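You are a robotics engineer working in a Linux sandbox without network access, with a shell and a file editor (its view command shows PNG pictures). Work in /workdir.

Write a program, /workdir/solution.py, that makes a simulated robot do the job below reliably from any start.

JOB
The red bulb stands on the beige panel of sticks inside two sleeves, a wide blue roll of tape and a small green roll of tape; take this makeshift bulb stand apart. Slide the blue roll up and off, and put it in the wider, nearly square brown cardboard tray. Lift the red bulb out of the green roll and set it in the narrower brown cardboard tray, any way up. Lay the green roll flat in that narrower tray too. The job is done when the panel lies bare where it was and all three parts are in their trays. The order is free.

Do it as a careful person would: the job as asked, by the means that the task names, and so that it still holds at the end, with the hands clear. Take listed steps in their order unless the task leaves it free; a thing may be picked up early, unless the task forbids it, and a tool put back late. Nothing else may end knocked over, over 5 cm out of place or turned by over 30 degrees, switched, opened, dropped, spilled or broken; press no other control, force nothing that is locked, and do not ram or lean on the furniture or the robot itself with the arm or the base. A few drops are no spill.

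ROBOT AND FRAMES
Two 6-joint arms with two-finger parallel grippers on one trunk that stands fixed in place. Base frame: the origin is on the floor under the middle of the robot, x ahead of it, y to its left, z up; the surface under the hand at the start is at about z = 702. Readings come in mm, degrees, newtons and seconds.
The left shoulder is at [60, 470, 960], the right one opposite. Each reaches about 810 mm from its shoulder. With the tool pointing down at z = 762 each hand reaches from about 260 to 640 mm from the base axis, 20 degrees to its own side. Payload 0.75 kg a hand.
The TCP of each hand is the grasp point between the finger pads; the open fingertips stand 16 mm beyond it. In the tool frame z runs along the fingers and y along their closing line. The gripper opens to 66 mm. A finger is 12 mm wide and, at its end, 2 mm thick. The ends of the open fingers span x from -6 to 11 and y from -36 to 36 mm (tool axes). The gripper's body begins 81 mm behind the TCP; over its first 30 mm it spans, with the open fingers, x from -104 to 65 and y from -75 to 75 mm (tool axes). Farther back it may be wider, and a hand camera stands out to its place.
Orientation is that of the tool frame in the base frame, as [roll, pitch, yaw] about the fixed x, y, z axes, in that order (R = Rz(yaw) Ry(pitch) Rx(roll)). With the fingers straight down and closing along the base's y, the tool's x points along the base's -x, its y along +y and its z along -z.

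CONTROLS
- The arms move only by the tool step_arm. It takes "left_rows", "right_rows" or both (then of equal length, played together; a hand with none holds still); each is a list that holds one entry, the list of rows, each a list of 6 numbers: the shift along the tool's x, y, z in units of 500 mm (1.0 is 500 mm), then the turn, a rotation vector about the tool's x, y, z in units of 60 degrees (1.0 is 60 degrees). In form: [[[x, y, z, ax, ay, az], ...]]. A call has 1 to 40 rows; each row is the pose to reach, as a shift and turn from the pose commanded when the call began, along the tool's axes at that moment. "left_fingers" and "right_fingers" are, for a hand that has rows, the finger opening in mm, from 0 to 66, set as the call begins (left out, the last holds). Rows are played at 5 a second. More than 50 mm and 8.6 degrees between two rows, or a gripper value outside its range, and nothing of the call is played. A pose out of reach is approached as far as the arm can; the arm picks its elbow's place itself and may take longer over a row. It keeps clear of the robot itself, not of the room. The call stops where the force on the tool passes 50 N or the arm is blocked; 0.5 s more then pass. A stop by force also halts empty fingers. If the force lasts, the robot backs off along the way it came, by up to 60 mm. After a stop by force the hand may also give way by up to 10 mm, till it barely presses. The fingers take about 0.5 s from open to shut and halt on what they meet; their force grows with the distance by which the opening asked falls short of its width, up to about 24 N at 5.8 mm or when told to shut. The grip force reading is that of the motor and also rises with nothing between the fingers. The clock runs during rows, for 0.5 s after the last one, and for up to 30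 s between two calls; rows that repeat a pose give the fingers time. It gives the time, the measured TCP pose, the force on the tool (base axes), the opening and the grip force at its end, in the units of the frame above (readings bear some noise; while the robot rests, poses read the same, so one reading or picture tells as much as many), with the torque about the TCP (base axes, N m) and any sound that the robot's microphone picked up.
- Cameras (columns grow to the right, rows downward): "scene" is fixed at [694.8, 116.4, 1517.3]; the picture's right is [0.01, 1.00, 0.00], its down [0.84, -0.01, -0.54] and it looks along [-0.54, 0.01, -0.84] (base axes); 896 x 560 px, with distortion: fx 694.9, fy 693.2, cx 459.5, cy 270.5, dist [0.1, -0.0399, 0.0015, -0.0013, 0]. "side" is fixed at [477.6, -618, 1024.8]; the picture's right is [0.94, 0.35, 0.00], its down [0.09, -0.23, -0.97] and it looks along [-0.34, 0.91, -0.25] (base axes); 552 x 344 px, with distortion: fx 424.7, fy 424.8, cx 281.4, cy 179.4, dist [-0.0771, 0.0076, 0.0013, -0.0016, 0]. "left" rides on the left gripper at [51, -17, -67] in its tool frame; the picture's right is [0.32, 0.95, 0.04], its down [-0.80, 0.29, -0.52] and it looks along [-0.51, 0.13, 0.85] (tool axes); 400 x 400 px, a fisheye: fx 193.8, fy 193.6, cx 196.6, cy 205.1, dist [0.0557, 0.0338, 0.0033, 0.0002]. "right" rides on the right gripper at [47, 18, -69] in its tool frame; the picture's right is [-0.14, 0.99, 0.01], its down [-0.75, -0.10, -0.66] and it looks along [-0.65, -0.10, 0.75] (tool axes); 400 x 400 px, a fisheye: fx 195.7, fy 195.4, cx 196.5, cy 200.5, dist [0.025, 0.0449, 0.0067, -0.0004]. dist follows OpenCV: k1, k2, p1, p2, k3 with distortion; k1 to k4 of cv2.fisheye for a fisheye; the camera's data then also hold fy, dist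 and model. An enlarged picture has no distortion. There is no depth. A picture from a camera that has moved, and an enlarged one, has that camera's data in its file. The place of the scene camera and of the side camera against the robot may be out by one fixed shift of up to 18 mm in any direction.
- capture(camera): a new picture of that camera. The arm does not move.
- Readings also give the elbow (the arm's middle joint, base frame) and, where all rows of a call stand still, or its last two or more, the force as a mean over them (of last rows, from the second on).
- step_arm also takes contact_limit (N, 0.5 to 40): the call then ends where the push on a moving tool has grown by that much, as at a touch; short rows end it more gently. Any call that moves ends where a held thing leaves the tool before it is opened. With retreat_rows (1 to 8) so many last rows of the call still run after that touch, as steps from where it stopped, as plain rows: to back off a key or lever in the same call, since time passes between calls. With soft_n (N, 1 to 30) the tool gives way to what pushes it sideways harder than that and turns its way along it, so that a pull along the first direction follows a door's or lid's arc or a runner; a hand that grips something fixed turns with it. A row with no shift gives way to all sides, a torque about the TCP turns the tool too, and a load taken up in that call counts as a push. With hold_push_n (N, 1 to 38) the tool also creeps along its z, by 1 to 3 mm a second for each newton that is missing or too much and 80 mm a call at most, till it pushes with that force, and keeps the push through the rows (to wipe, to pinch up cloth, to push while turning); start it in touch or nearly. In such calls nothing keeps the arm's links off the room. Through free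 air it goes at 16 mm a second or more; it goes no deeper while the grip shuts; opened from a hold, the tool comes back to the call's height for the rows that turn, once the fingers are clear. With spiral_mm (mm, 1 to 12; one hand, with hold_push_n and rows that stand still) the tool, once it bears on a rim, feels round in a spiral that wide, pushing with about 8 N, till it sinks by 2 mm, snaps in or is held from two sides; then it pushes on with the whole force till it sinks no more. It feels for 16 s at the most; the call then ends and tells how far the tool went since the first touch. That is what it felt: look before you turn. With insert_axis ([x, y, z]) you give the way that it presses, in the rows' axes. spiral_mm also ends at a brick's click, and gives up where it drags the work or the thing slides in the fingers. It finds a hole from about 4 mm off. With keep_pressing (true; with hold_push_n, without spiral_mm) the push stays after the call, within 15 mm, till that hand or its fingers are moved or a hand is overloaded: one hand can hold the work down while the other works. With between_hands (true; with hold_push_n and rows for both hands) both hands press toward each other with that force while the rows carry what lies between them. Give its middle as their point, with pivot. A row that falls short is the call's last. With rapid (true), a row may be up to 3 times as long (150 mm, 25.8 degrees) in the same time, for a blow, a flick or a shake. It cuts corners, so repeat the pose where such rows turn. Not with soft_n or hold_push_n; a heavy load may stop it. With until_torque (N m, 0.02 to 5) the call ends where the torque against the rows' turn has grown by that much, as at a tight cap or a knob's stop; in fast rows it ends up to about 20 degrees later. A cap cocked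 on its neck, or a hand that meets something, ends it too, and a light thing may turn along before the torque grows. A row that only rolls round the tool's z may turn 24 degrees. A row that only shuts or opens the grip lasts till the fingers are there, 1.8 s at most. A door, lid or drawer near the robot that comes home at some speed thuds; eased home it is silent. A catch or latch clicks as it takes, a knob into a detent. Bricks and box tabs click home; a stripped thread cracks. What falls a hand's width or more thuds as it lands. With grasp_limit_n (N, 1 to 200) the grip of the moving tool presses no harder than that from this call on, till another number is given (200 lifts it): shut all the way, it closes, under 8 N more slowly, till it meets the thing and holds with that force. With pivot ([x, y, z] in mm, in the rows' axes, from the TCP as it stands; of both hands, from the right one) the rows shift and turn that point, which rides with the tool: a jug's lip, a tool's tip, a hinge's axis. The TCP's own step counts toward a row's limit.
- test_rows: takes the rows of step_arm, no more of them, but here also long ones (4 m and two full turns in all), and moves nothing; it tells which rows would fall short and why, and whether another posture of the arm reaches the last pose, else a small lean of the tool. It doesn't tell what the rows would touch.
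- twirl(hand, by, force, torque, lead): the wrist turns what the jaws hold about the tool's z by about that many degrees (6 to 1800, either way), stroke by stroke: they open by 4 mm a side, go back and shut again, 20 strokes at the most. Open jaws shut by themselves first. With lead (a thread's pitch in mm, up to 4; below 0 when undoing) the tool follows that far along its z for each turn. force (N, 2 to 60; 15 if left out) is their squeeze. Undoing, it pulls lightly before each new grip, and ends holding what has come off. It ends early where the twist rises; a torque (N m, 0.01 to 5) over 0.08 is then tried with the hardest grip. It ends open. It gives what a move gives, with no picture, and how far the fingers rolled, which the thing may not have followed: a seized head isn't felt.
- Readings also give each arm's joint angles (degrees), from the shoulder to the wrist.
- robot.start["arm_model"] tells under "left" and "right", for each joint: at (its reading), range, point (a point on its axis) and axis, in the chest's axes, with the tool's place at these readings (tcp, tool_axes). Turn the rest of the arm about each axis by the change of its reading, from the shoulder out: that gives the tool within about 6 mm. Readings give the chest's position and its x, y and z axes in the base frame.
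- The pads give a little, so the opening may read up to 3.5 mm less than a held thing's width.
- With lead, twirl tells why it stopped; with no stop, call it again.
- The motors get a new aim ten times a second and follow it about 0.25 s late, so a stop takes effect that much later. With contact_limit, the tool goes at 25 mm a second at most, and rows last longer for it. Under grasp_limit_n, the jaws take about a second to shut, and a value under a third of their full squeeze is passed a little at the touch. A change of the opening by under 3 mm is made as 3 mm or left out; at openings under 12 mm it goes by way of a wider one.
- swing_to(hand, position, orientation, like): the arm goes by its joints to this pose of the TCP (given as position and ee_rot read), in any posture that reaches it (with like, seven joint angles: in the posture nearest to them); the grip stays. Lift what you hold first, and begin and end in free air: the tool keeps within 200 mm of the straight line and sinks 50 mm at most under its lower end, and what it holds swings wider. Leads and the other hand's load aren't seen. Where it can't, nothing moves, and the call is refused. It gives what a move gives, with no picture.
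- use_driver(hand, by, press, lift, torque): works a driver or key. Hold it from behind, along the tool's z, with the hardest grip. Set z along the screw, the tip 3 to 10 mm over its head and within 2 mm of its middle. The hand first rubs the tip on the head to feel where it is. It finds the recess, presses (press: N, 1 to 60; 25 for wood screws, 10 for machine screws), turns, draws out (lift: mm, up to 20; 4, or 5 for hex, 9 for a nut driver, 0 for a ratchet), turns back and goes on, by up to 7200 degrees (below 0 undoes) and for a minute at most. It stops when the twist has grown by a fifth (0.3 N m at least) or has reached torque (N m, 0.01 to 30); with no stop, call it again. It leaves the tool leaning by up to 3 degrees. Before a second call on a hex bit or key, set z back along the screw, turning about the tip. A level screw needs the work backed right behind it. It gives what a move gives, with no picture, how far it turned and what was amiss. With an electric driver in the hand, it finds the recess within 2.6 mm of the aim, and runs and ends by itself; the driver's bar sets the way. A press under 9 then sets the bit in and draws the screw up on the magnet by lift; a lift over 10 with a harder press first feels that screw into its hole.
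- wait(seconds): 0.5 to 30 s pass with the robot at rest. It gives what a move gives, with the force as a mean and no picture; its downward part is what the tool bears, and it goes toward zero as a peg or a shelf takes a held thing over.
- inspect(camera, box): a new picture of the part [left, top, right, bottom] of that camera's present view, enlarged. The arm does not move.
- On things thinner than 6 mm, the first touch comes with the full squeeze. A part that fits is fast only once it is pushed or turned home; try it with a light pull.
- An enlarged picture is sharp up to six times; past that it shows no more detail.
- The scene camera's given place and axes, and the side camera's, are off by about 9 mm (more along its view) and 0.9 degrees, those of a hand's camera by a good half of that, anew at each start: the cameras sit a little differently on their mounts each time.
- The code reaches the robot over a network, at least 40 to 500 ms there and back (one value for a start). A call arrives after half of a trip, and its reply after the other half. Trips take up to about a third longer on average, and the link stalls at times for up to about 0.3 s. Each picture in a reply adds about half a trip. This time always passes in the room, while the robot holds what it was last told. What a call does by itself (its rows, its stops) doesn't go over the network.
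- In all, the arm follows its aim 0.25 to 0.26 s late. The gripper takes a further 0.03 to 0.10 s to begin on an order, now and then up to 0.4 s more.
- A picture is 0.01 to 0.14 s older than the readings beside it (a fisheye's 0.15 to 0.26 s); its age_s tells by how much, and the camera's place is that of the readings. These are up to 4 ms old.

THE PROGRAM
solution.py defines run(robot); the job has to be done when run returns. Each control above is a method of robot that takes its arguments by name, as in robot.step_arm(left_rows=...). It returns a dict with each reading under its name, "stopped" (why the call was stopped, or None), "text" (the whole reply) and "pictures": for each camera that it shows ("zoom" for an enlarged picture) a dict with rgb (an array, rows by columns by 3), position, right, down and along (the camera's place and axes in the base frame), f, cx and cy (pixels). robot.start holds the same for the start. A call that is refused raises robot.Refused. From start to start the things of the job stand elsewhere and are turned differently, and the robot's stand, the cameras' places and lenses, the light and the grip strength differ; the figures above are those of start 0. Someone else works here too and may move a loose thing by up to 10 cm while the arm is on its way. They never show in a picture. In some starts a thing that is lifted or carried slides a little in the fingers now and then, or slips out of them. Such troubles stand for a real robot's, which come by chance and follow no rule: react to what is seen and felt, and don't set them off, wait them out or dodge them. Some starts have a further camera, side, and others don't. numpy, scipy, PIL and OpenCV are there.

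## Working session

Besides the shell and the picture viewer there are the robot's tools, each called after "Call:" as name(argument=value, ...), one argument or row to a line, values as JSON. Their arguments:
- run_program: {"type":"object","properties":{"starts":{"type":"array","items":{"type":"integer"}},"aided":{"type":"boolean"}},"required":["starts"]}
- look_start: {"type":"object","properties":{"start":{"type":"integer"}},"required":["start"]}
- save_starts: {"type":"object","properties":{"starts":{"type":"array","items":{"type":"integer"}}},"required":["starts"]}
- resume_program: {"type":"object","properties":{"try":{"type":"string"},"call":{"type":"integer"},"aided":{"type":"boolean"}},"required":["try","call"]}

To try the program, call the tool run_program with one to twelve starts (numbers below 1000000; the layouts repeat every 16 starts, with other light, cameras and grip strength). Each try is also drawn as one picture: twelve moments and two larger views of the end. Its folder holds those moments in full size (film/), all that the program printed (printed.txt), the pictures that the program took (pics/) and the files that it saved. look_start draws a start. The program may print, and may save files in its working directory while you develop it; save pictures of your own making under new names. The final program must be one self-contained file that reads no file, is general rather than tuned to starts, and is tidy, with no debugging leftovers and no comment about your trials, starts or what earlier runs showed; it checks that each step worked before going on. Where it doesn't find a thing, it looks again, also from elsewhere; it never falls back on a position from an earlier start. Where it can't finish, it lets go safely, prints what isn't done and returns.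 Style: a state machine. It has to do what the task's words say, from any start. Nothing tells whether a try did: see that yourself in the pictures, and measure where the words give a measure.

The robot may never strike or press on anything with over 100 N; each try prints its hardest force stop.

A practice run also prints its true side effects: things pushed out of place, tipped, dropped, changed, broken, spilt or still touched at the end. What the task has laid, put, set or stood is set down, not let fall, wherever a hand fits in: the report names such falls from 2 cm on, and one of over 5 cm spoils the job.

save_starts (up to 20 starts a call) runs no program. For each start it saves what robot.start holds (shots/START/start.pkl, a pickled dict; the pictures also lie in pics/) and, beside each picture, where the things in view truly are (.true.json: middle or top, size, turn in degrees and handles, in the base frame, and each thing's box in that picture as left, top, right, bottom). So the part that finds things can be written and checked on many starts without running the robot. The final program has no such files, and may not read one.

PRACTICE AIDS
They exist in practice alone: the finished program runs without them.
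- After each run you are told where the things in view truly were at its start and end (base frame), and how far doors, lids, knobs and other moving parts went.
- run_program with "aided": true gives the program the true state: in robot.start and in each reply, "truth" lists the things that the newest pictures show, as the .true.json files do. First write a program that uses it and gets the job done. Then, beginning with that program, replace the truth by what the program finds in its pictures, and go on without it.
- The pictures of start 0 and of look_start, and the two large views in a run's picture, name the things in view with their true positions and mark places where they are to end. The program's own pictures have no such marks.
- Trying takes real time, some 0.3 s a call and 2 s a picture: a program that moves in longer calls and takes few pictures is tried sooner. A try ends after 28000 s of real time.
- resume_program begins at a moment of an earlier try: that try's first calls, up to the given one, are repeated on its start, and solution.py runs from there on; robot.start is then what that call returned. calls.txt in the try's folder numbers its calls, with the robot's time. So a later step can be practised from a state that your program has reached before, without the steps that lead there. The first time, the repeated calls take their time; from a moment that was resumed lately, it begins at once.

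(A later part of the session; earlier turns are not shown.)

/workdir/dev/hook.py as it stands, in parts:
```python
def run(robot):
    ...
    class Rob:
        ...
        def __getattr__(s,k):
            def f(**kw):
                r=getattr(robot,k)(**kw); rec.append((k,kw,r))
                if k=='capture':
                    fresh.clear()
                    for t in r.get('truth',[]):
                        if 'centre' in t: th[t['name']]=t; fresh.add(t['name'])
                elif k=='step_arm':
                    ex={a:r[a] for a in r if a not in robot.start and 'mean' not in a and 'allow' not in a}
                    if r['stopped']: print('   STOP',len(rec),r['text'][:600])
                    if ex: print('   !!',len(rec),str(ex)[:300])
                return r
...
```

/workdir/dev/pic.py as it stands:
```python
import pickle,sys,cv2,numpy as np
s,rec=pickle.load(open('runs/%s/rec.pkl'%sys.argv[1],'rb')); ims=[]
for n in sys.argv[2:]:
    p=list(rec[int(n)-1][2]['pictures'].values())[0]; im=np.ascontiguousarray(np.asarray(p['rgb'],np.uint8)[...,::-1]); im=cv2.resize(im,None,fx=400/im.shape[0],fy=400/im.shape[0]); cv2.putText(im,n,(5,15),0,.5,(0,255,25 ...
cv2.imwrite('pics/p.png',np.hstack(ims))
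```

Call:
run_program(
  starts=[8,9,10,11,12,13,14,15],
  aided=true,
)

```text
start 8: the program ran to its end; ended at 232 s after 121 calls; force stops 0; side effects: none; picture: runs/013_start8/film.png
truly, at the start (base frame, mm): masking tape middle [468.0, 57.0, 758.0], turned -179.0 degrees; stick tray middle [515.0, -140.0, 751.0], turned -93.0 degrees; red night bulb middle [464.0, 57.0, 780.0], turned 33.0 degrees; bulb tray top [318.0, -66.0, 746.0], turned 93.0 degrees; insulating tape middle [468.0, 57.0, 755.0], turned 127.0 degrees; stick panel middle [468.0, 57.0, 744.0], turned -93.0 degrees; bulb tray middle [318.0, -66.0, 753.0], turned 93.0 degrees; popsicle stick middle [572.0, -99.0, 744.0], turned -121.0 degrees; popsicle stick middle [606.0, -268.0, 744.0], turned 46.0 degrees; popsicle stick middle [592.0, -313.0, 744.0], turned 15.0 degrees; popsicle stick middle [667.0, -189.0, 744.0], turned 168.0 degrees; hot glue stick middle [593.0, -420.0, 752.0], turned -94.0 degrees; hot glue stick middle [609.0, -423.0, 752.0], turned -92.0 degrees; refill tray middle [618.0, -424.0, 750.0], turned -93.0 degrees; hot glue stick middle [625.0, -426.0, 752.0], turned -94.0 degrees
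truly, at the end (base frame, mm): masking tape middle [516.0, -127.0, 760.0], turned -178.0 degrees; stick tray middle [515.0, -140.0, 751.0], turned -93.0 degrees; red night bulb middle [319.0, -109.0, 765.0], turned 79.0 degrees; bulb tray top [320.0, -66.0, 746.0], turned 93.0 degrees; insulating tape middle [323.0, -29.0, 755.0], turned -178.0 degrees; wooden peg middle [539.0, -581.0, 748.0], turned -81.0 degrees; hot glue stick middle [593.0, -420.0, 752.0], turned -94.0 degrees; popsicle stick middle [582.0, 403.0, 744.0], turned 12.0 degrees; beige peg jaw middle [547.0, -577.0, 748.0], turned to -0.0 degrees (shut 0.0, open 19.0); hot glue stick middle [609.0, -423.0, 752.0], turned -92.0 degrees; refill tray middle [618.0, -424.0, 750.0], turned -93.0 degrees; popsicle stick middle [592.0, -313.0, 744.0], turned 15.0 degrees; hot glue stick middle [625.0, -426.0, 752.0], turned -94.0 degrees; wooden peg middle [582.0, -592.0, 748.0], turned -101.0 degrees; brown peg jaw middle [591.0, -591.0, 748.0], turned to -0.0 degrees (shut 0.0, open 19.0); hot glue stick middle [642.0, -423.0, 752.0], turned -92.0 degrees
truly, parts that move: beige peg jaw turns from 0 (shut) to 19 (open) degrees: -0 at the start, -0 to -0 on the way, -0 at the end; brown peg jaw turns from 0 (shut) to 19 (open) degrees: -0 at the start, -0 to -0 on the way, -0 at the end
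Done: the panel is bare and all three parts lie in their trays.

start 9: the program ran to its end; ended at 253 s after 137 calls; force stops 0; side effects: none; picture: runs/013_start9/film.png
truly, at the start (base frame, mm): masking tape middle [429.0, 222.0, 798.0], turned 142.0 degrees; stick tray middle [513.0, 24.0, 790.0], turned -84.0 degrees; red night bulb middle [426.0, 225.0, 822.0], turned -8.0 degrees; bulb tray top [296.0, 135.0, 785.0], turned -83.0 degrees; insulating tape middle [429.0, 222.0, 795.0], turned -19.0 degrees; bulb tray middle [296.0, 135.0, 792.0], turned -83.0 degrees; stick panel middle [429.0, 222.0, 783.0], turned -84.0 degrees; popsicle stick middle [551.0, -124.0, 782.0], turned 11.0 degrees; popsicle stick middle [539.0, 563.0, 782.0], turned 9.0 degrees; popsicle stick middle [589.0, 470.0, 782.0], turned -55.0 degrees; popsicle stick middle [604.0, 16.0, 782.0], turned -138.0 degrees; popsicle stick middle [510.0, 620.0, 782.0], turned 14.0 degrees; stick offcut middle [632.0, 426.0, 782.0], turned -31.0 degrees; popsicle stick middle [526.0, 660.0, 782.0], turned 33.0 degrees; popsicle stick middle [499.0, 687.0, 782.0], turned 49.0 degrees; popsicle stick middle [663.0, 14.0, 782.0], turned -127.0 degrees
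truly, at the end (base frame, mm): masking tape middle [511.0, 37.0, 799.0], turned 173.0 degrees; stick tray middle [513.0, 23.0, 790.0], turned -84.0 degrees; red night bulb middle [289.0, 175.0, 805.0], turned -41.0 degrees; bulb tray top [298.0, 135.0, 785.0], turned -84.0 degrees; insulating tape middle [306.0, 104.0, 795.0], turned -28.0 degrees; stick panel middle [429.0, 222.0, 783.0], turned -84.0 degrees; popsicle stick middle [539.0, 563.0, 782.0], turned 9.0 degrees; popsicle stick middle [510.0, 620.0, 782.0], turned 14.0 degrees; popsicle stick middle [589.0, 470.0, 782.0], turned -55.0 degrees; wooden peg middle [615.0, -432.0, 786.0], turned -72.0 degrees; beige peg jaw middle [622.0, -427.0, 786.0], turned to -0.0 degrees (shut 0.0, open 19.0); popsicle stick middle [526.0, 660.0, 782.0], turned 33.0 degrees; popsicle stick middle [499.0, 687.0, 782.0], turned 49.0 degrees; stick offcut middle [632.0, 426.0, 782.0], turned -31.0 degrees; bulb tray middle [298.0, 135.0, 792.0], turned -84.0 degrees; wooden peg middle [661.0, -435.0, 786.0], turned -92.0 degrees
truly, parts that move: beige peg jaw turns from 0 (shut) to 19 (open) degrees: -0 at the start, -0 to -0 on the way, -0 at the end; brown peg jaw turns from 0 (shut) to 19 (open) degrees: -0 at the start, -0 to -0 on the way, -0 at the end
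Setback: the red bulb is not under the hand | Done: the panel is bare and all three parts lie in their trays.

start 10: the program ran to its end; ended at 252 s after 119 calls; force stops 0; side effects: none; picture: runs/013_start10/film.png
truly, at the start (base frame, mm): masking tape middle [437.0, 174.0, 797.0], turned 131.0 degrees; stick tray middle [506.0, -30.0, 788.0], turned -88.0 degrees; red night bulb middle [440.0, 173.0, 821.0], turned -81.0 degrees; bulb tray top [332.0, -97.0, 785.0], turned 57.0 degrees; insulating tape middle [437.0, 174.0, 794.0], turned -13.0 degrees; bulb tray middle [332.0, -97.0, 792.0], turned 57.0 degrees; stick panel middle [437.0, 174.0, 782.0], turned -88.0 degrees; popsicle stick middle [571.0, -186.0, 781.0], turned 38.0 degrees
truly, at the end (base frame, mm): masking tape middle [508.0, -21.0, 798.0], turned -96.0 degrees; stick tray middle [506.0, -30.0, 788.0], turned -88.0 degrees; red night bulb middle [309.0, -138.0, 804.0], turned -156.0 degrees; bulb tray top [332.0, -97.0, 785.0], turned 57.0 degrees; insulating tape middle [344.0, -68.0, 794.0], turned -12.0 degrees; wooden peg middle [575.0, -494.0, 785.0], turned -76.0 degrees; beige peg jaw middle [583.0, -490.0, 785.0], turned to -0.0 degrees (shut 0.0, open 19.0); popsicle stick middle [574.0, 512.0, 781.0], turned -45.0 degrees; stick offcut middle [589.0, 411.0, 781.0], turned -94.0 degrees; stick panel middle [439.0, 172.0, 783.0], turned -89.0 degrees; popsicle stick middle [524.0, 646.0, 781.0], turned -1.0 degrees; wooden peg middle [622.0, -501.0, 785.0], turned -96.0 degrees; hot glue stick middle [615.0, -319.0, 790.0], turned -89.0 degrees; brown peg jaw middle [630.0, -500.0, 785.0], turned to -0.0 degrees (shut 0.0, open 19.0); popsicle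 stick middle [638.0, 452.0, 781.0], turned -4.0 degrees; hot glue stick middle [633.0, -321.0, 790.0], turned -87.0 degrees
truly, parts that move: beige peg jaw turns from 0 (shut) to 19 (open) degrees: -0 at the start, -0 to -0 on the way, -0 at the end; brown peg jaw turns from 0 (shut) to 19 (open) degrees: -0 at the start, -0 to -0 on the way, -0 at the end; wire stand turns from 0 (shut) to 50 (open) degrees: 0 at the start, 0 to 0 on the way, 0 at the end
Done: the panel is bare and all three parts lie in their trays.

start 11: the program ran to its end; ended at 274 s after 158 calls; force stops 0; side effects: none; picture: runs/013_start11/film.png
truly, at the start (base frame, mm): masking tape middle [327.0, 144.0, 722.0], turned -104.0 degrees; stick tray middle [487.0, 36.0, 715.0], turned -51.0 degrees; red night bulb middle [327.0, 144.0, 743.0], turned -161.0 degrees; bulb tray top [395.0, -104.0, 711.0], turned -152.0 degrees; insulating tape middle [327.0, 144.0, 720.0], turned -115.0 degrees; bulb tray middle [395.0, -104.0, 717.0], turned -152.0 degrees; stick panel middle [327.0, 144.0, 709.0], turned -51.0 degrees; popsicle stick middle [254.0, 357.0, 708.0], turned -36.0 degrees; stick offcut middle [403.0, 405.0, 708.0], turned -17.0 degrees; popsicle stick middle [607.0, 248.0, 708.0], turned -144.0 degrees; popsicle stick middle [596.0, -61.0, 708.0], turned 73.0 degrees; popsicle stick middle [567.0, 39.0, 708.0], turned -84.0 degrees; popsicle stick middle [620.0, 124.0, 708.0], turned -141.0 degrees; lamp holder middle [639.0, 319.0, 733.0], turned 179.0 degrees; square-ended popsicle stick middle [640.0, 334.0, 733.0], turned 13.0 degrees; popsicle stick middle [294.0, 488.0, 708.0], turned 27.0 degrees
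truly, at the end (base frame, mm): masking tape middle [478.0, 45.0, 723.0], turned -105.0 degrees; stick tray middle [488.0, 33.0, 715.0], turned -52.0 degrees; red night bulb middle [357.0, -123.0, 729.0], turned 179.0 degrees; bulb tray top [395.0, -104.0, 711.0], turned -152.0 degrees; insulating tape middle [423.0, -88.0, 720.0], turned -58.0 degrees; popsicle stick middle [294.0, 488.0, 708.0], turned 27.0 degrees; stick offcut middle [403.0, 405.0, 708.0], turned -17.0 degrees; paint pot lid middle [286.0, 615.0, 755.0], turned -38.0 degrees; popsicle stick middle [254.0, 357.0, 708.0], turned -36.0 degrees; paint pot middle [286.0, 615.0, 732.0], turned -38.0 degrees; popsicle stick middle [199.0, 514.0, 708.0], turned 62.0 degrees; popsicle stick middle [170.0, 494.0, 708.0], turned 66.0 degrees; popsicle stick middle [148.0, 540.0, 708.0], turned 47.0 degrees; top right small parts cabinet drawer middle [542.0, 728.0, 856.0], slid to 0.0 (shut 0.0, open 101.0); square stick frame middle [575.0, 488.0, 709.0], turned -69.0 degrees; paint pot lid middle [208.0, 718.0, 755.0], turned -45.0 degrees
truly, parts that move: glue gun switch turns from -10 (shut) to 10 (open) degrees: 10 at the start, 10 to 10 on the way, 10 at the end; top right small parts cabinet drawer slides from 0 (shut) to 101 (open) mm: 0 at the start, 0 to 0 on the way, 0 at the end; wire stand turns from 0 (shut) to 50 (open) degrees: 0 at the start, 0 to 0 on the way, 0 at the end; glue gun trigger turns from 0 (shut) to 20 (open) degrees: -0 at the start, -0 to -0 on the way, -0 at the end
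Done: the panel is bare and all three parts lie in their trays.

start 12: the program ran to its end; ended at 283 s after 159 calls; force stops 0; side effects: none; picture: runs/013_start12/film.png
truly, at the start (base frame, mm): masking tape middle [527.0, 140.0, 707.0], turned 71.0 degrees; stick tray middle [570.0, -48.0, 700.0], turned -94.0 degrees; red night bulb middle [527.0, 140.0, 728.0], turned 148.0 degrees; bulb tray top [400.0, -6.0, 696.0], turned 107.0 degrees; insulating tape middle [527.0, 140.0, 704.0], turned 117.0 degrees; bulb tray middle [400.0, -6.0, 702.0], turned 107.0 degrees; stick panel middle [527.0, 140.0, 694.0], turned -94.0 degrees; popsicle stick middle [617.0, -203.0, 693.0], turned -11.0 degrees
truly, at the end (base frame, mm): masking tape middle [569.0, -54.0, 709.0], turned 107.0 degrees; stick tray middle [570.0, -47.0, 700.0], turned -94.0 degrees; red night bulb middle [411.0, -46.0, 714.0], turned 67.0 degrees; bulb tray top [403.0, -9.0, 696.0], turned 107.0 degrees; insulating tape middle [397.0, 24.0, 704.0], turned 98.0 degrees; wooden peg middle [590.0, -466.0, 697.0], turned -82.0 degrees; beige peg jaw middle [598.0, -463.0, 697.0], turned to -0.0 degrees (shut 0.0, open 19.0); wooden peg middle [631.0, -477.0, 697.0], turned -102.0 degrees
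truly, parts that move: beige peg jaw turns from 0 (shut) to 19 (open) degrees: -0 at the start, -0 to -0 on the way, -0 at the end
Done: the panel is bare and all three parts lie in their trays.

start 13: the program ran to its end; ended at 458 s after 267 calls; force stops 0; side effects: none; picture: runs/013_start13/film.png
truly, at the start (base frame, mm): masking tape middle [544.0, 88.0, 752.0], turned 19.0 degrees; stick tray middle [574.0, -110.0, 743.0], turned -97.0 degrees; red night bulb middle [539.0, 88.0, 774.0], turned 69.0 degrees; bulb tray top [395.0, -191.0, 740.0], turned 95.0 degrees; insulating tape middle [539.0, 88.0, 749.0], turned -123.0 degrees; bulb tray middle [395.0, -191.0, 747.0], turned 95.0 degrees; stick panel middle [539.0, 88.0, 738.0], turned -97.0 degrees
truly, at the end (base frame, mm): masking tape middle [573.0, -117.0, 752.0], turned -45.0 degrees; stick tray middle [574.0, -110.0, 743.0], turned -97.0 degrees; red night bulb middle [394.0, -150.0, 759.0], turned -100.0 degrees; bulb tray top [395.0, -191.0, 740.0], turned 95.0 degrees; insulating tape middle [395.0, -217.0, 749.0], turned -109.0 degrees; bulb tray middle [395.0, -191.0, 747.0], turned 95.0 degrees; wooden peg middle [572.0, -547.0, 741.0], turned -85.0 degrees; beige peg jaw middle [580.0, -544.0, 741.0], turned to -0.0 degrees (shut 0.0, open 19.0); hot glue stick middle [634.0, -392.0, 745.0], turned -98.0 degrees; wooden peg middle [614.0, -561.0, 741.0], turned -105.0 degrees; brown peg jaw middle [623.0, -560.0, 741.0], turned to -0.0 degrees (shut 0.0, open 19.0); hot glue stick middle [650.0, -396.0, 745.0], turned -96.0 degrees; refill tray middle [659.0, -397.0, 744.0], turned -97.0 degrees; hot glue stick middle [666.0, -399.0, 745.0],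 turned -98.0 degrees; popsicle stick middle [671.0, 442.0, 737.0], turned -31.0 degrees; hot glue stick middle [683.0, -398.0, 745.0], turned -96.0 degrees
truly, parts that move: beige peg jaw turns from 0 (shut) to 19 (open) degrees: -0 at the start, -0 to -0 on the way, -0 at the end; brown peg jaw turns from 0 (shut) to 19 (open) degrees: -0 at the start, -0 to -0 on the way, -0 at the end
Setback: stopped in row 11 (left hand): the held thing left the tool;  | Setback: the fingers are held up | Done: the panel is bare and all three parts lie in their trays.

start 14: the program ran to its end; ended at 250 s after 122 calls; force stops 0; side effects: none; picture: runs/013_start14/film.png
truly, at the start (base frame, mm): masking tape middle [383.0, 185.0, 726.0], turned 76.0 degrees; stick tray middle [443.0, -3.0, 718.0], turned -89.0 degrees; red night bulb middle [381.0, 181.0, 747.0], turned 93.0 degrees; bulb tray top [309.0, -64.0, 714.0], turned -94.0 degrees; insulating tape middle [383.0, 185.0, 723.0], turned -34.0 degrees; stick panel middle [383.0, 185.0, 712.0], turned -89.0 degrees; bulb tray middle [309.0, -64.0, 721.0], turned -94.0 degrees; popsicle stick middle [540.0, 388.0, 711.0], turned -31.0 degrees; popsicle stick middle [502.0, -57.0, 711.0], turned -92.0 degrees; popsicle stick middle [509.0, 484.0, 711.0], turned 18.0 degrees; popsicle stick middle [554.0, -98.0, 711.0], turned 65.0 degrees; hot glue stick middle [539.0, -267.0, 719.0], turned -90.0 degrees; hot glue stick middle [555.0, -269.0, 719.0], turned -88.0 degrees; popsicle stick middle [596.0, -181.0, 711.0], turned -12.0 degrees; popsicle stick middle [554.0, 527.0, 711.0], turned -10.0 degrees; popsicle stick middle [659.0, 122.0, 711.0], turned 143.0 degrees
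truly, at the end (base frame, mm): masking tape middle [443.0, 9.0, 727.0], turned 111.0 degrees; stick tray middle [443.0, -3.0, 718.0], turned -89.0 degrees; red night bulb middle [306.0, -106.0, 732.0], turned 48.0 degrees; bulb tray top [309.0, -64.0, 714.0], turned -94.0 degrees; insulating tape middle [310.0, -42.0, 723.0], turned -42.0 degrees; wooden peg middle [500.0, -426.0, 715.0], turned -77.0 degrees; beige peg jaw middle [507.0, -423.0, 715.0], turned to -0.0 degrees (shut 0.0, open 19.0); popsicle stick middle [509.0, 484.0, 711.0], turned 18.0 degrees; wooden peg middle [543.0, -434.0, 715.0], turned -97.0 degrees; brown peg jaw middle [551.0, -432.0, 715.0], turned to -0.0 degrees (shut 0.0, open 19.0); popsicle stick middle [540.0, 388.0, 711.0], turned -31.0 degrees; popsicle stick middle [486.0, 589.0, 711.0], turned 46.0 degrees; popsicle stick middle [554.0, 527.0, 711.0], turned -10.0 degrees; stick panel middle [383.0, 183.0, 712.0], turned -89.0 degrees; hot glue stick middle [539.0, -267.0, 719.0], turned -90.0 degrees; hot glue stick middle [555.0, -269.0, 719.0], turned -88.0 degrees
truly, parts that move: beige peg jaw turns from 0 (shut) to 19 (open) degrees: -0 at the start, -0 to -0 on the way, -0 at the end; brown peg jaw turns from 0 (shut) to 19 (open) degrees: -0 at the start, -0 to -0 on the way, -0 at the end; glue gun switch turns from -10 (shut) to 10 (open) degrees: 10 at the start, 10 to 10 on the way, 10 at the end
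Done: the panel is bare and all three parts lie in their trays.

start 15: the program ran to its end; ended at 184 s after 109 calls; force stops 0; side effects: none; picture: runs/013_start15/film.png
truly, at the start (base frame, mm): masking tape middle [403.0, 187.0, 757.0], turned 160.0 degrees; stick tray middle [475.0, 4.0, 749.0], turned -86.0 degrees; red night bulb middle [404.0, 194.0, 779.0], turned -103.0 degrees; bulb tray top [305.0, -55.0, 745.0], turned 68.0 degrees; insulating tape middle [404.0, 194.0, 754.0], turned 65.0 degrees; popsicle stick middle [486.0, 429.0, 742.0], turned 10.0 degrees; popsicle stick middle [530.0, 468.0, 742.0], turned -29.0 degrees; stick offcut middle [606.0, 375.0, 742.0], turned 7.0 degrees; stick panel middle [404.0, 194.0, 743.0], turned -86.0 degrees; popsicle stick middle [506.0, 530.0, 742.0], turned 38.0 degrees; bulb tray middle [305.0, -55.0, 752.0], turned 68.0 degrees; popsicle stick middle [504.0, 587.0, 742.0], turned -7.0 degrees; paint pot lid middle [622.0, 653.0, 791.0], turned -52.0 degrees; popsicle stick middle [516.0, 678.0, 742.0], turned -11.0 degrees; paint pot middle [622.0, 653.0, 767.0], turned -52.0 degrees; lamp holder middle [742.0, 202.0, 768.0], turned 135.0 degrees
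truly, at the end (base frame, mm): masking tape middle [475.0, 17.0, 758.0], turned 39.0 degrees; stick tray middle [477.0, 2.0, 749.0], turned -86.0 degrees; red night bulb middle [323.0, -21.0, 764.0], turned -97.0 degrees; bulb tray top [308.0, -57.0, 745.0], turned 68.0 degrees; insulating tape middle [306.0, -84.0, 754.0], turned 129.0 degrees; popsicle stick middle [486.0, 429.0, 742.0], turned 10.0 degrees; popsicle stick middle [530.0, 468.0, 742.0], turned -29.0 degrees; popsicle stick middle [506.0, 530.0, 742.0], turned 38.0 degrees; wooden peg middle [556.0, -431.0, 746.0], turned -74.0 degrees; popsicle stick middle [504.0, 587.0, 742.0], turned -7.0 degrees; beige peg jaw middle [563.0, -427.0, 746.0], turned to -0.0 degrees (shut 0.0, open 19.0); stick panel middle [404.0, 194.0, 743.0], turned -86.0 degrees; wooden peg middle [600.0, -437.0, 746.0], turned -94.0 degrees; stick offcut middle [606.0, 375.0, 742.0], turned 7.0 degrees; brown peg jaw middle [608.0, -435.0, 746.0], turned to -0.0 degrees (shut 0.0, open 19.0); hot glue stick middle [588.0, -265.0, 750.0], turned -87.0 degrees
truly, parts that move: beige peg jaw turns from 0 (shut) to 19 (open) degrees: -0 at the start, -0 to -0 on the way, -0 at the end; brown peg jaw turns from 0 (shut) to 19 (open) degrees: -0 at the start, -0 to -0 on the way, -0 at the end
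Done: the panel is bare and all three parts lie in their trays.
```

```bash
cd /workdir && python3 dev/ev.py 012 013
```

```text
012_start4 144 blue(13,0) z4 t0 green(-39,-8) z4 t0 bulb(46,0) z-17 t76 panel [-1.  1.  0.] 
013_start8 121 blue(-13,0) z4 t1 green(36,-4) z3 t0 bulb(-42,3) z-15 t76 panel [ 0. -2.  0.] 
013_start9 137 blue(-14,0) z4 t1 green(31,4) z4 t0 bulb(-40,-4) z-16 t76 panel [0. 0. 0.] 
013_start10 119 blue(-8,2) z5 t0 green(30,5) z5 t0 bulb(-46,-3) z-13 t76 panel [ 2. -2.  1.] 
013_start11 158 blue(-15,0) z4 t1 green(-32,0) z4 t0 bulb(42,-1) z-11 t77 panel [0. 1. 0.] 
013_start12 159 blue(7,0) z4 t1 green(33,-3) z4 t0 bulb(-37,3) z-14 t76 panel [ 0. -1.  0.] 41:set_down:narrow[ 3 -2  0]
013_start13 267 blue(7,0) z4 t0 green(-25,2) z4 t0 bulb(40,-2) z-15 t76 panel [0. 0. 0.] 
013_start14 122 blue(-11,0) z4 t1 green(-22,0) z4 t0 bulb(42,0) z-12 t76 panel [ 0. -2.  0.] 
013_start15 109 blue(-15,0) z4 t1 green(-25,-8) z4 t0 bulb(38,0) z-15 t76 panel [0. 0. 0.] 36:set_down:narrow[ 3 -2  0]
```

```bash
cd /workdir && grep -B9 -A3 "^Setback" runs/013_start9/log.txt | cut -c1-190; echo; grep -B14 -A16 "STOP" runs/013_start13/log.txt | cut -c1-330;  grep -B12 -A2 "held up" runs/013_start13/log.txt | cut -c1-190; grep "route\|target" runs/013_start1[123]/log.txt | cut -c10-
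```

```text
  see 17 left bl 0.9 e[-4.2 -9.4 -1.6] t0/0 re 1.0 e[-4.4 -9.3 -1.7] t0/1 gr 0.6 e[-3.9 -9.5 -2.5] t1/0 wi 0.8 e[-6.9 -9.6 -2.7] t0/1
# grasp call 17 cpu 6
    go 18 h 90.8 err [-1.2  0.1 -4.1] F [2.3, -2.9, 6.2] gap 66.0
    go 19 h 90.8 err [0.3 0.3 0.9] F [4.1, -1.3, -8.1] gap 66.0
  see 20 left bl 0.8 e[-4.2 -9.4 -1.8] t0/0 re 1.0 e[-4.2 -9.3 -1.8] t0/1 gr 0.6 e[-3.8 -9.5 -2.4] t2/0 wi 0.7 e[-6.9 -9.6 -3. ] t0/1
    fingers [66.] 66.0 0.1
    go 22 h 74.8 err [-0.4  0.5 -3.8] F [0.5, -3.4, 4.7] gap 66.0
    go 23 h 74.8 err [-0.7 -0.8  0.5] F [6.1, -5.5, -8.5] gap 66.0
  see 24 left bl 0.8 e[-4.1 -9.4 -1.6] t0/0 gr 0.7 e[-3.7 -9.4 -2.2] t2/0
Setback: the red bulb is not under the hand
# recover call 24 cpu 6
    fingers [66.] 66.0 0.0
    go 27 h 85.3 err [-0.1 -0.7  1.4] F [-2.2, 1.2, -8.7] gap 66.0

    fingers [27.8] 27.6 0.1
    go 50 h 51.3 err [ 0.5 -0.1  1. ] F [4.3, -3.1, 6.0] gap 27.6
  see 51 left bl 0.8 e[-0.9 -0.8  2.7] t0/0 gr 0.7 e[-1.2 -0.6  3.4] t0/0
    go 52 h 42.9 err [-0.3 -1.2 -0.1] F [-2.0, 1.7, 4.9] gap 27.6
    go 53 h 34.4 err [-0.7 -1.4  1.8] F [4.6, -3.3, 4.7] gap 27.6
    go 54 h 27.2 err [ 0.7 -0.8  2.3] F [-6.7, 4.9, 5.6] gap 27.6
    go 55 h 27.2 err [ 0.1 -1.   1.6] F [-13.0, 7.3, 4.9] gap 27.6
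    fingers [  0 200] 16.4 30.6
# lift call 56 cpu 7
    go 57 h 40.8 err [-1.1 -1.5 -1.9] F [25.9, -17.4, -8.9] gap 16.4
    go 58 h 66.8 err [-1.   0.  -0.7] F [10.6, -7.3, -8.5] gap 16.4
  see 59 left gr 0.6 e[-2.1 -0.2  3.1] t0/0 wi 0.3 e[-1.1 -0.3  2.8] t0/0
  held 0.8 e[-2.1 -0.5  3.8] t1/0 grip [-1.4 45.1 25.8] -> [-1.2 45.  25.6] tilt 1
# carry call 59 cpu 7
   STOP 60 time_s: 113.6
left_position: [508.8, 93.6, 802.2]
left_ee_rot: [-178.4, -15.9, -99.7]
left_force: [-2.9, 1.6, -1.6]
left_ft_torque: [0.0, -0.07, 0.03]
left_finger_gap: 0.0
left_gripper_force: 24.1
left_joint angles: [35.4, 52.1, 0.0, 58.0, 15.4, 62.2, 109.6]
left_elbow: [283.1, 312.2, 1097.1]
right_position: [328.5, -433.3, 1021.5]
right_ee_rot: [180.0, 0.4, -179.9]
right_force: [-2.6, 0.2, -1.9]
right_ft_torque: [-0.06, -0.22, 0.03]
right_finger_gap: 66.0
right_gripper_force: 0.1
right_joint angles: [7.8, -16.3, 0.0, 114.6, 0.0, 81.3, 7.7]
right_elbow: [33.0, -474.1, 1265.1]
    go 148 h 43.9 err [ 3.1 -2.6 10.1] F [5.0, -2.9, 5.4] gap 23.9
    go 149 h 43.9 err [ 2.4 -2.8  9.7] F [3.0, -1.9, 5.2] gap 23.9
  see 150 left gr 0.9 e[0.2 2.1 3.3] t0/0
    go 151 h 43.9 err [ 1.9 -2.2  5.9] F [-17.9, 14.1, 2.7] gap 23.9
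    go 152 h 43.9 err [ 2.9 -2.   6.3] F [2.1, -1.7, 2.6] gap 23.9
    go 153 h 43.9 err [ 2.4 -2.4  6.1] F [4.9, -3.9, 3.0] gap 23.9
    go 154 h 43.9 err [ 2.4 -2.1  6.2] F [2.2, -0.3, 3.9] gap 23.9
  see 155 left gr 0.9 e[0.2 2.2 3.2] t0/0
    go 156 h 36.9 err [ 2.1 -2.3 10.5] F [4.7, -2.9, 4.4] gap 23.9
    go 157 h 29.9 err [ 2.3 -2.4  8.5] F [-6.5, 4.7, 4.5] gap 23.9
    go 158 h 23.9 err [ 1.2 -1.9  6.2] F [-8.8, 7.3, 5.1] gap 23.9
    go 159 h 23.9 err [ 2.6 -0.7  6. ] F [-6.6, 5.8, 3.0] gap 23.9
Setback: the fingers are held up
# recover call 159 cpu 14
    fingers [33.9] 34.1 0.1
start11/log.txt:  route red bulb (1.83, 'right', array([90., 45.,  1.]), False)
start11/log.txt:  route red bulb (2.0, 'right', array([84., 45.,  1.]), False)
start11/log.txt:  target False [ 355.4 -115.6  738.1] [ 84.4 -25. ]
start11/log.txt:  route blue roll (0.56, 'left', array([-180.,   -5.,   -1.]), False)
start11/log.txt:  route blue roll (0.5, 'left', array([-180.,   -5.,   -1.]), False)
start11/log.txt:  target False [475.8  90.3 735.1] [180.2  -5. ]
start11/log.txt:  route green roll (2.57, 'left', array([-180.,   20.,    1.]), False)
start11/log.txt:  target True [318.9  -3.4 726.6] [227.8  15. ]
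start11/log.txt:  route green roll (0.02, 'right', array([126.,   0.,   1.]), False)
start11/log.txt:  target False [ 407.8 -105.6  731.3] [138.2  -2. ]
start12/log.txt:  route red bulb (2.07, 'left', array([-78.,  45.,   1.]), False)
start12/log.txt:  route red bulb (2.04, 'left', array([-84.,  40.,   1.]), False)
start12/log.txt:  target False [400.5 -43.1 727.9] [-191.9  -30. ]
start12/log.txt:  route blue roll (11.25, 'left', array([-54.,  25.,   1.]), True)
start12/log.txt:  target True [548.9  46.3 730.3] [-18.6  24. ]
start12/log.txt:  route blue roll (2.26, 'right', array([18., 25., -1.]), False)
start12/log.txt:  route blue roll (2.56, 'right', array([18., 25., -1.]), False)
start12/log.txt:  target False [579.4 -94.3 719.2] [17.8 23. ]
start12/log.txt:  route green roll (0.13, 'left', array([-78.,   5.,  -1.]), False)
start12/log.txt:  target False [378.9  35.5 716.1] [-101.8    8. ]
start13/log.txt:  route red bulb (3.32, 'left', array([-84.,  35.,   1.]), False)
start13/log.txt:  route red bulb (3.84, 'left', array([-84.,  30.,   1.]), False)
start13/log.txt:  target False [ 387.6 -145.8  771. ] [-240.3  -45. ]
start13/log.txt:  route blue roll (4.21, 'left', array([-48.,  15.,   1.]), True)
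start13/log.txt:  route blue roll (1.91, 'right', array([30., 25., -1.]), False)
start13/log.txt:  route blue roll (2.3, 'right', array([30., 30., -1.]), False)
start13/log.txt:  target False [ 564.5 -159.8  760.9] [-6.3 14. ]
start13/log.txt:  route green roll (4.02, 'left', array([-18.,  15.,   1.]), True)
start13/log.txt:  route green roll (4.04, 'left', array([-60.,  15.,  -1.]), True)
start13/log.txt:  route green roll (4.08, 'left', array([-90.,  15.,  -1.]), True)
start13/log.txt:  target True [398.5  -6.8 762. ] [-89.8  11. ]
start13/log.txt:  route green roll (0.09, 'right', array([ 6.,  5., -1.]), False)
start13/log.txt:  target False [ 396.5 -226.1  762.1] [5.9 5. ]
start13/log.txt:  route green roll (0.0, 'right', array([-180.,    0.,    1.]), False)
start13/log.txt:  target False [ 399.9 -237.   762.6] [179.8   3. ]
```

```bash
cd /workdir && sed -i "s/print('   STOP',len(rec),r\['text'\]\[:600\])/print('   STOP',len(rec))/" dev/hook.py; sed -n '/^Setback: stopped/,/route blue/p' runs/013_start13/log.txt | cut -c1-250; python3 dev/ev.py -v 013_start13 | tr ' ' '\n' | tr '\n' ' ' | sed 's/ \([0-9]*:\)/\n\1/g' | awk -F: '($1>=58 && $1<=66)||($1>=190)' | tr '\n' ' '; echo; awk '/target False \[ 396.5/{f=1} f{print; if(++n>22) exit}' runs/013_start13/log.txt | cut -c1-190; python3 dev/pic.py 013_start9 17 20 24
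```

```text
Setback: stopped in row 11 (left hand): the held thing left the tool; the commanded pose is now the measured one
# recover call 60 cpu 7
    fingers [10.] 9.9 0.0
    go 63 h 78.0 err [ 5.3 -3.1 13.1] F [-0.2, -0.1, -8.4] gap 9.9
# search call 63 cpu 7
  see 64 scene bl 0.9 e[ 9.7 -9.   4.6] t5/13 re 0.7 e[-0.6  0.3  1. ] t70/76 gr 0.6 e[-1.4 -0.8  3. ] t0/0 wi 1.0 e[-1.1 -0.6  2.9] t0/0 na 1.0 e[-1.8 -0.8  1.8] t1/0
    fingers [66.] 66.0 0.1
    travel 66 [476.8  -1.9 898.9] [251.8  25. ] err [ 4.8 -1.4 14.1] q [ -41.   60.   25.  -23.   82. -113.]
  see 67 left bl 0.8 e[-0.9 -0.7  3.5] t13/13 re 1.0 e[-0.2 -0.4  4.2] t84/76 gr 0.8 e[-1.6 -1.3  3.2] t0/0 wi 1.0 e[-1.3 -0.5  3.1] t0/0 na 1.0 e[-2.  -1.   2.1] t1/0
    travel 68 [475.3 111.8 899.1] [257.1   0. ] err [ 2.3 -3.2 12.2] q [ -41.   42.   54.   -1.   80. -118.]
  see 69 left bl 1.0 e[-0.9 -0.9  3.1] t13/13 gr 0.8 e[-1.4 -1.2  2.7] t0/0
# choose call 69 cpu 8
  route blue roll (1.91, 'right', array([30., 25., -1.]), False)
58:lift:blue[ 1  1 27] 60:carry:blue[-78  -2 -29] 191:carry:green[-121 -102   -1] 193:set_down:green[ -2   2 -15] 195:set_down:green[  1  -1 -10] 196:set_down:green[ -1   2 -12] 197:set_down:green[ 2 -4 -3] 198:release:green[ 0  1 -3] 217:grasp:green[-4  1  1] 218:lift:green[ 0  0 12] 219:lift:green[-1  1 25] 221:carry:green[ -22 -194    5] 223:set_down:green[  0   3 -13] 224:set_down:green[ 0 -1  3] 226:set_down:bulb[ 4  1 -1] 226:set_down:green[ 2  2 -9] 227:set_down:bulb[-2  0  0] 227:set_down:green[-1 -2 -7] 228:set_down:green[ 0  0 -3] 249:grasp:bulb[-5  0  1] 249:grasp:green[-1  0 -7] 250:lift:green[ 0  0 14] 251:lift:green[ 0  1 26] 253:carry:green[  1 -13  -2] 255:set_down:green[  0   0 -14] 257:set_down:green[ -1   0 -14] 258:set_down:green[-1 -1 -8] 259:set_down:green[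 0  0 -4]  
  target False [ 396.5 -226.1  762.1] [5.9 5. ]
# set_down call 221 cpu 18
  see 222 right re 0.6 e[1.9 1.3 5.7] t90/76 na 0.8 e[0.1 1.3 2. ] t1/0
  held 0.8 e[-0.2  2.6  1.6] t2/2 grip [  0.5 -24.5  17.6] -> [  1.  -23.2  19.2] tilt 2
    go 223 h 50.0 err [-0.3  1.1 -2.6] F [-10.3, -8.8, 2.3] gap 13.3
    go 224 h 50.0 err [-0.7  0.3  0.6] F [12.1, 10.6, -7.2] gap 13.3
  see 225 right re 0.6 e[2.  1.1 5.5] t90/76 na 0.7 e[0.  1.2 1.9] t1/0
  held 0.8 e[-0.6  2.6  1.1] t1/1 grip [  1.  -23.2  19.2] -> [  0.3 -23.3  19.2] tilt 1
    go 226 h 37.0 err [1.  2.  3.5] F [1.7, 0.9, 11.3] gap 13.0
    go 227 h 27.3 err [1.7 1.8 1.9] F [0.7, 0.0, 13.6] gap 14.6
    go 228 h 21.8 err [2.2 2.4 3. ] F [0.9, 0.5, 13.5] gap 15.5
# release call 228 cpu 18
    fingers [26.5] 26.4 0.1
    go 230 h 32.5 err [ 0.5  1.1 -0.4] F [-1.2, -1.7, -9.2] gap 26.4
    go 231 h 75.5 err [0.8 0.4 1.1] F [-1.0, -0.5, -9.6] gap 26.4
# check call 231 cpu 18
    fingers [66.] 66.0 0.1
  see 233 right re 0.7 e[ 0.8 -0.2  6.8] t90/76 gr 1.0 e[-1.2  1.8 -0.2] t21/22 na 0.9 e[-0.5  0.7  2.1] t1/0
    travel 234 [ 373.2 -198.6  863.7] [-1.3  0. ] err [-0.5 -1.4  1.4] q [  41.   21.  101.   -2.   59. -138.]
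  see 235 right re 0.7 e[-0.1 -0.1  6.8] t90/76 gr 1.0 e[-0.3  1.4  0.3] t21/22 wi 0.3 e[0.4 1.6 3.1] t0/0 na 1.0 e[-0.   0.5  2.2] t1/0
# choose call 235 cpu 19
  route green roll (0.0, 'right', array([-180.,    0.,    1.]), False)
# approach call 235 cpu 19
```

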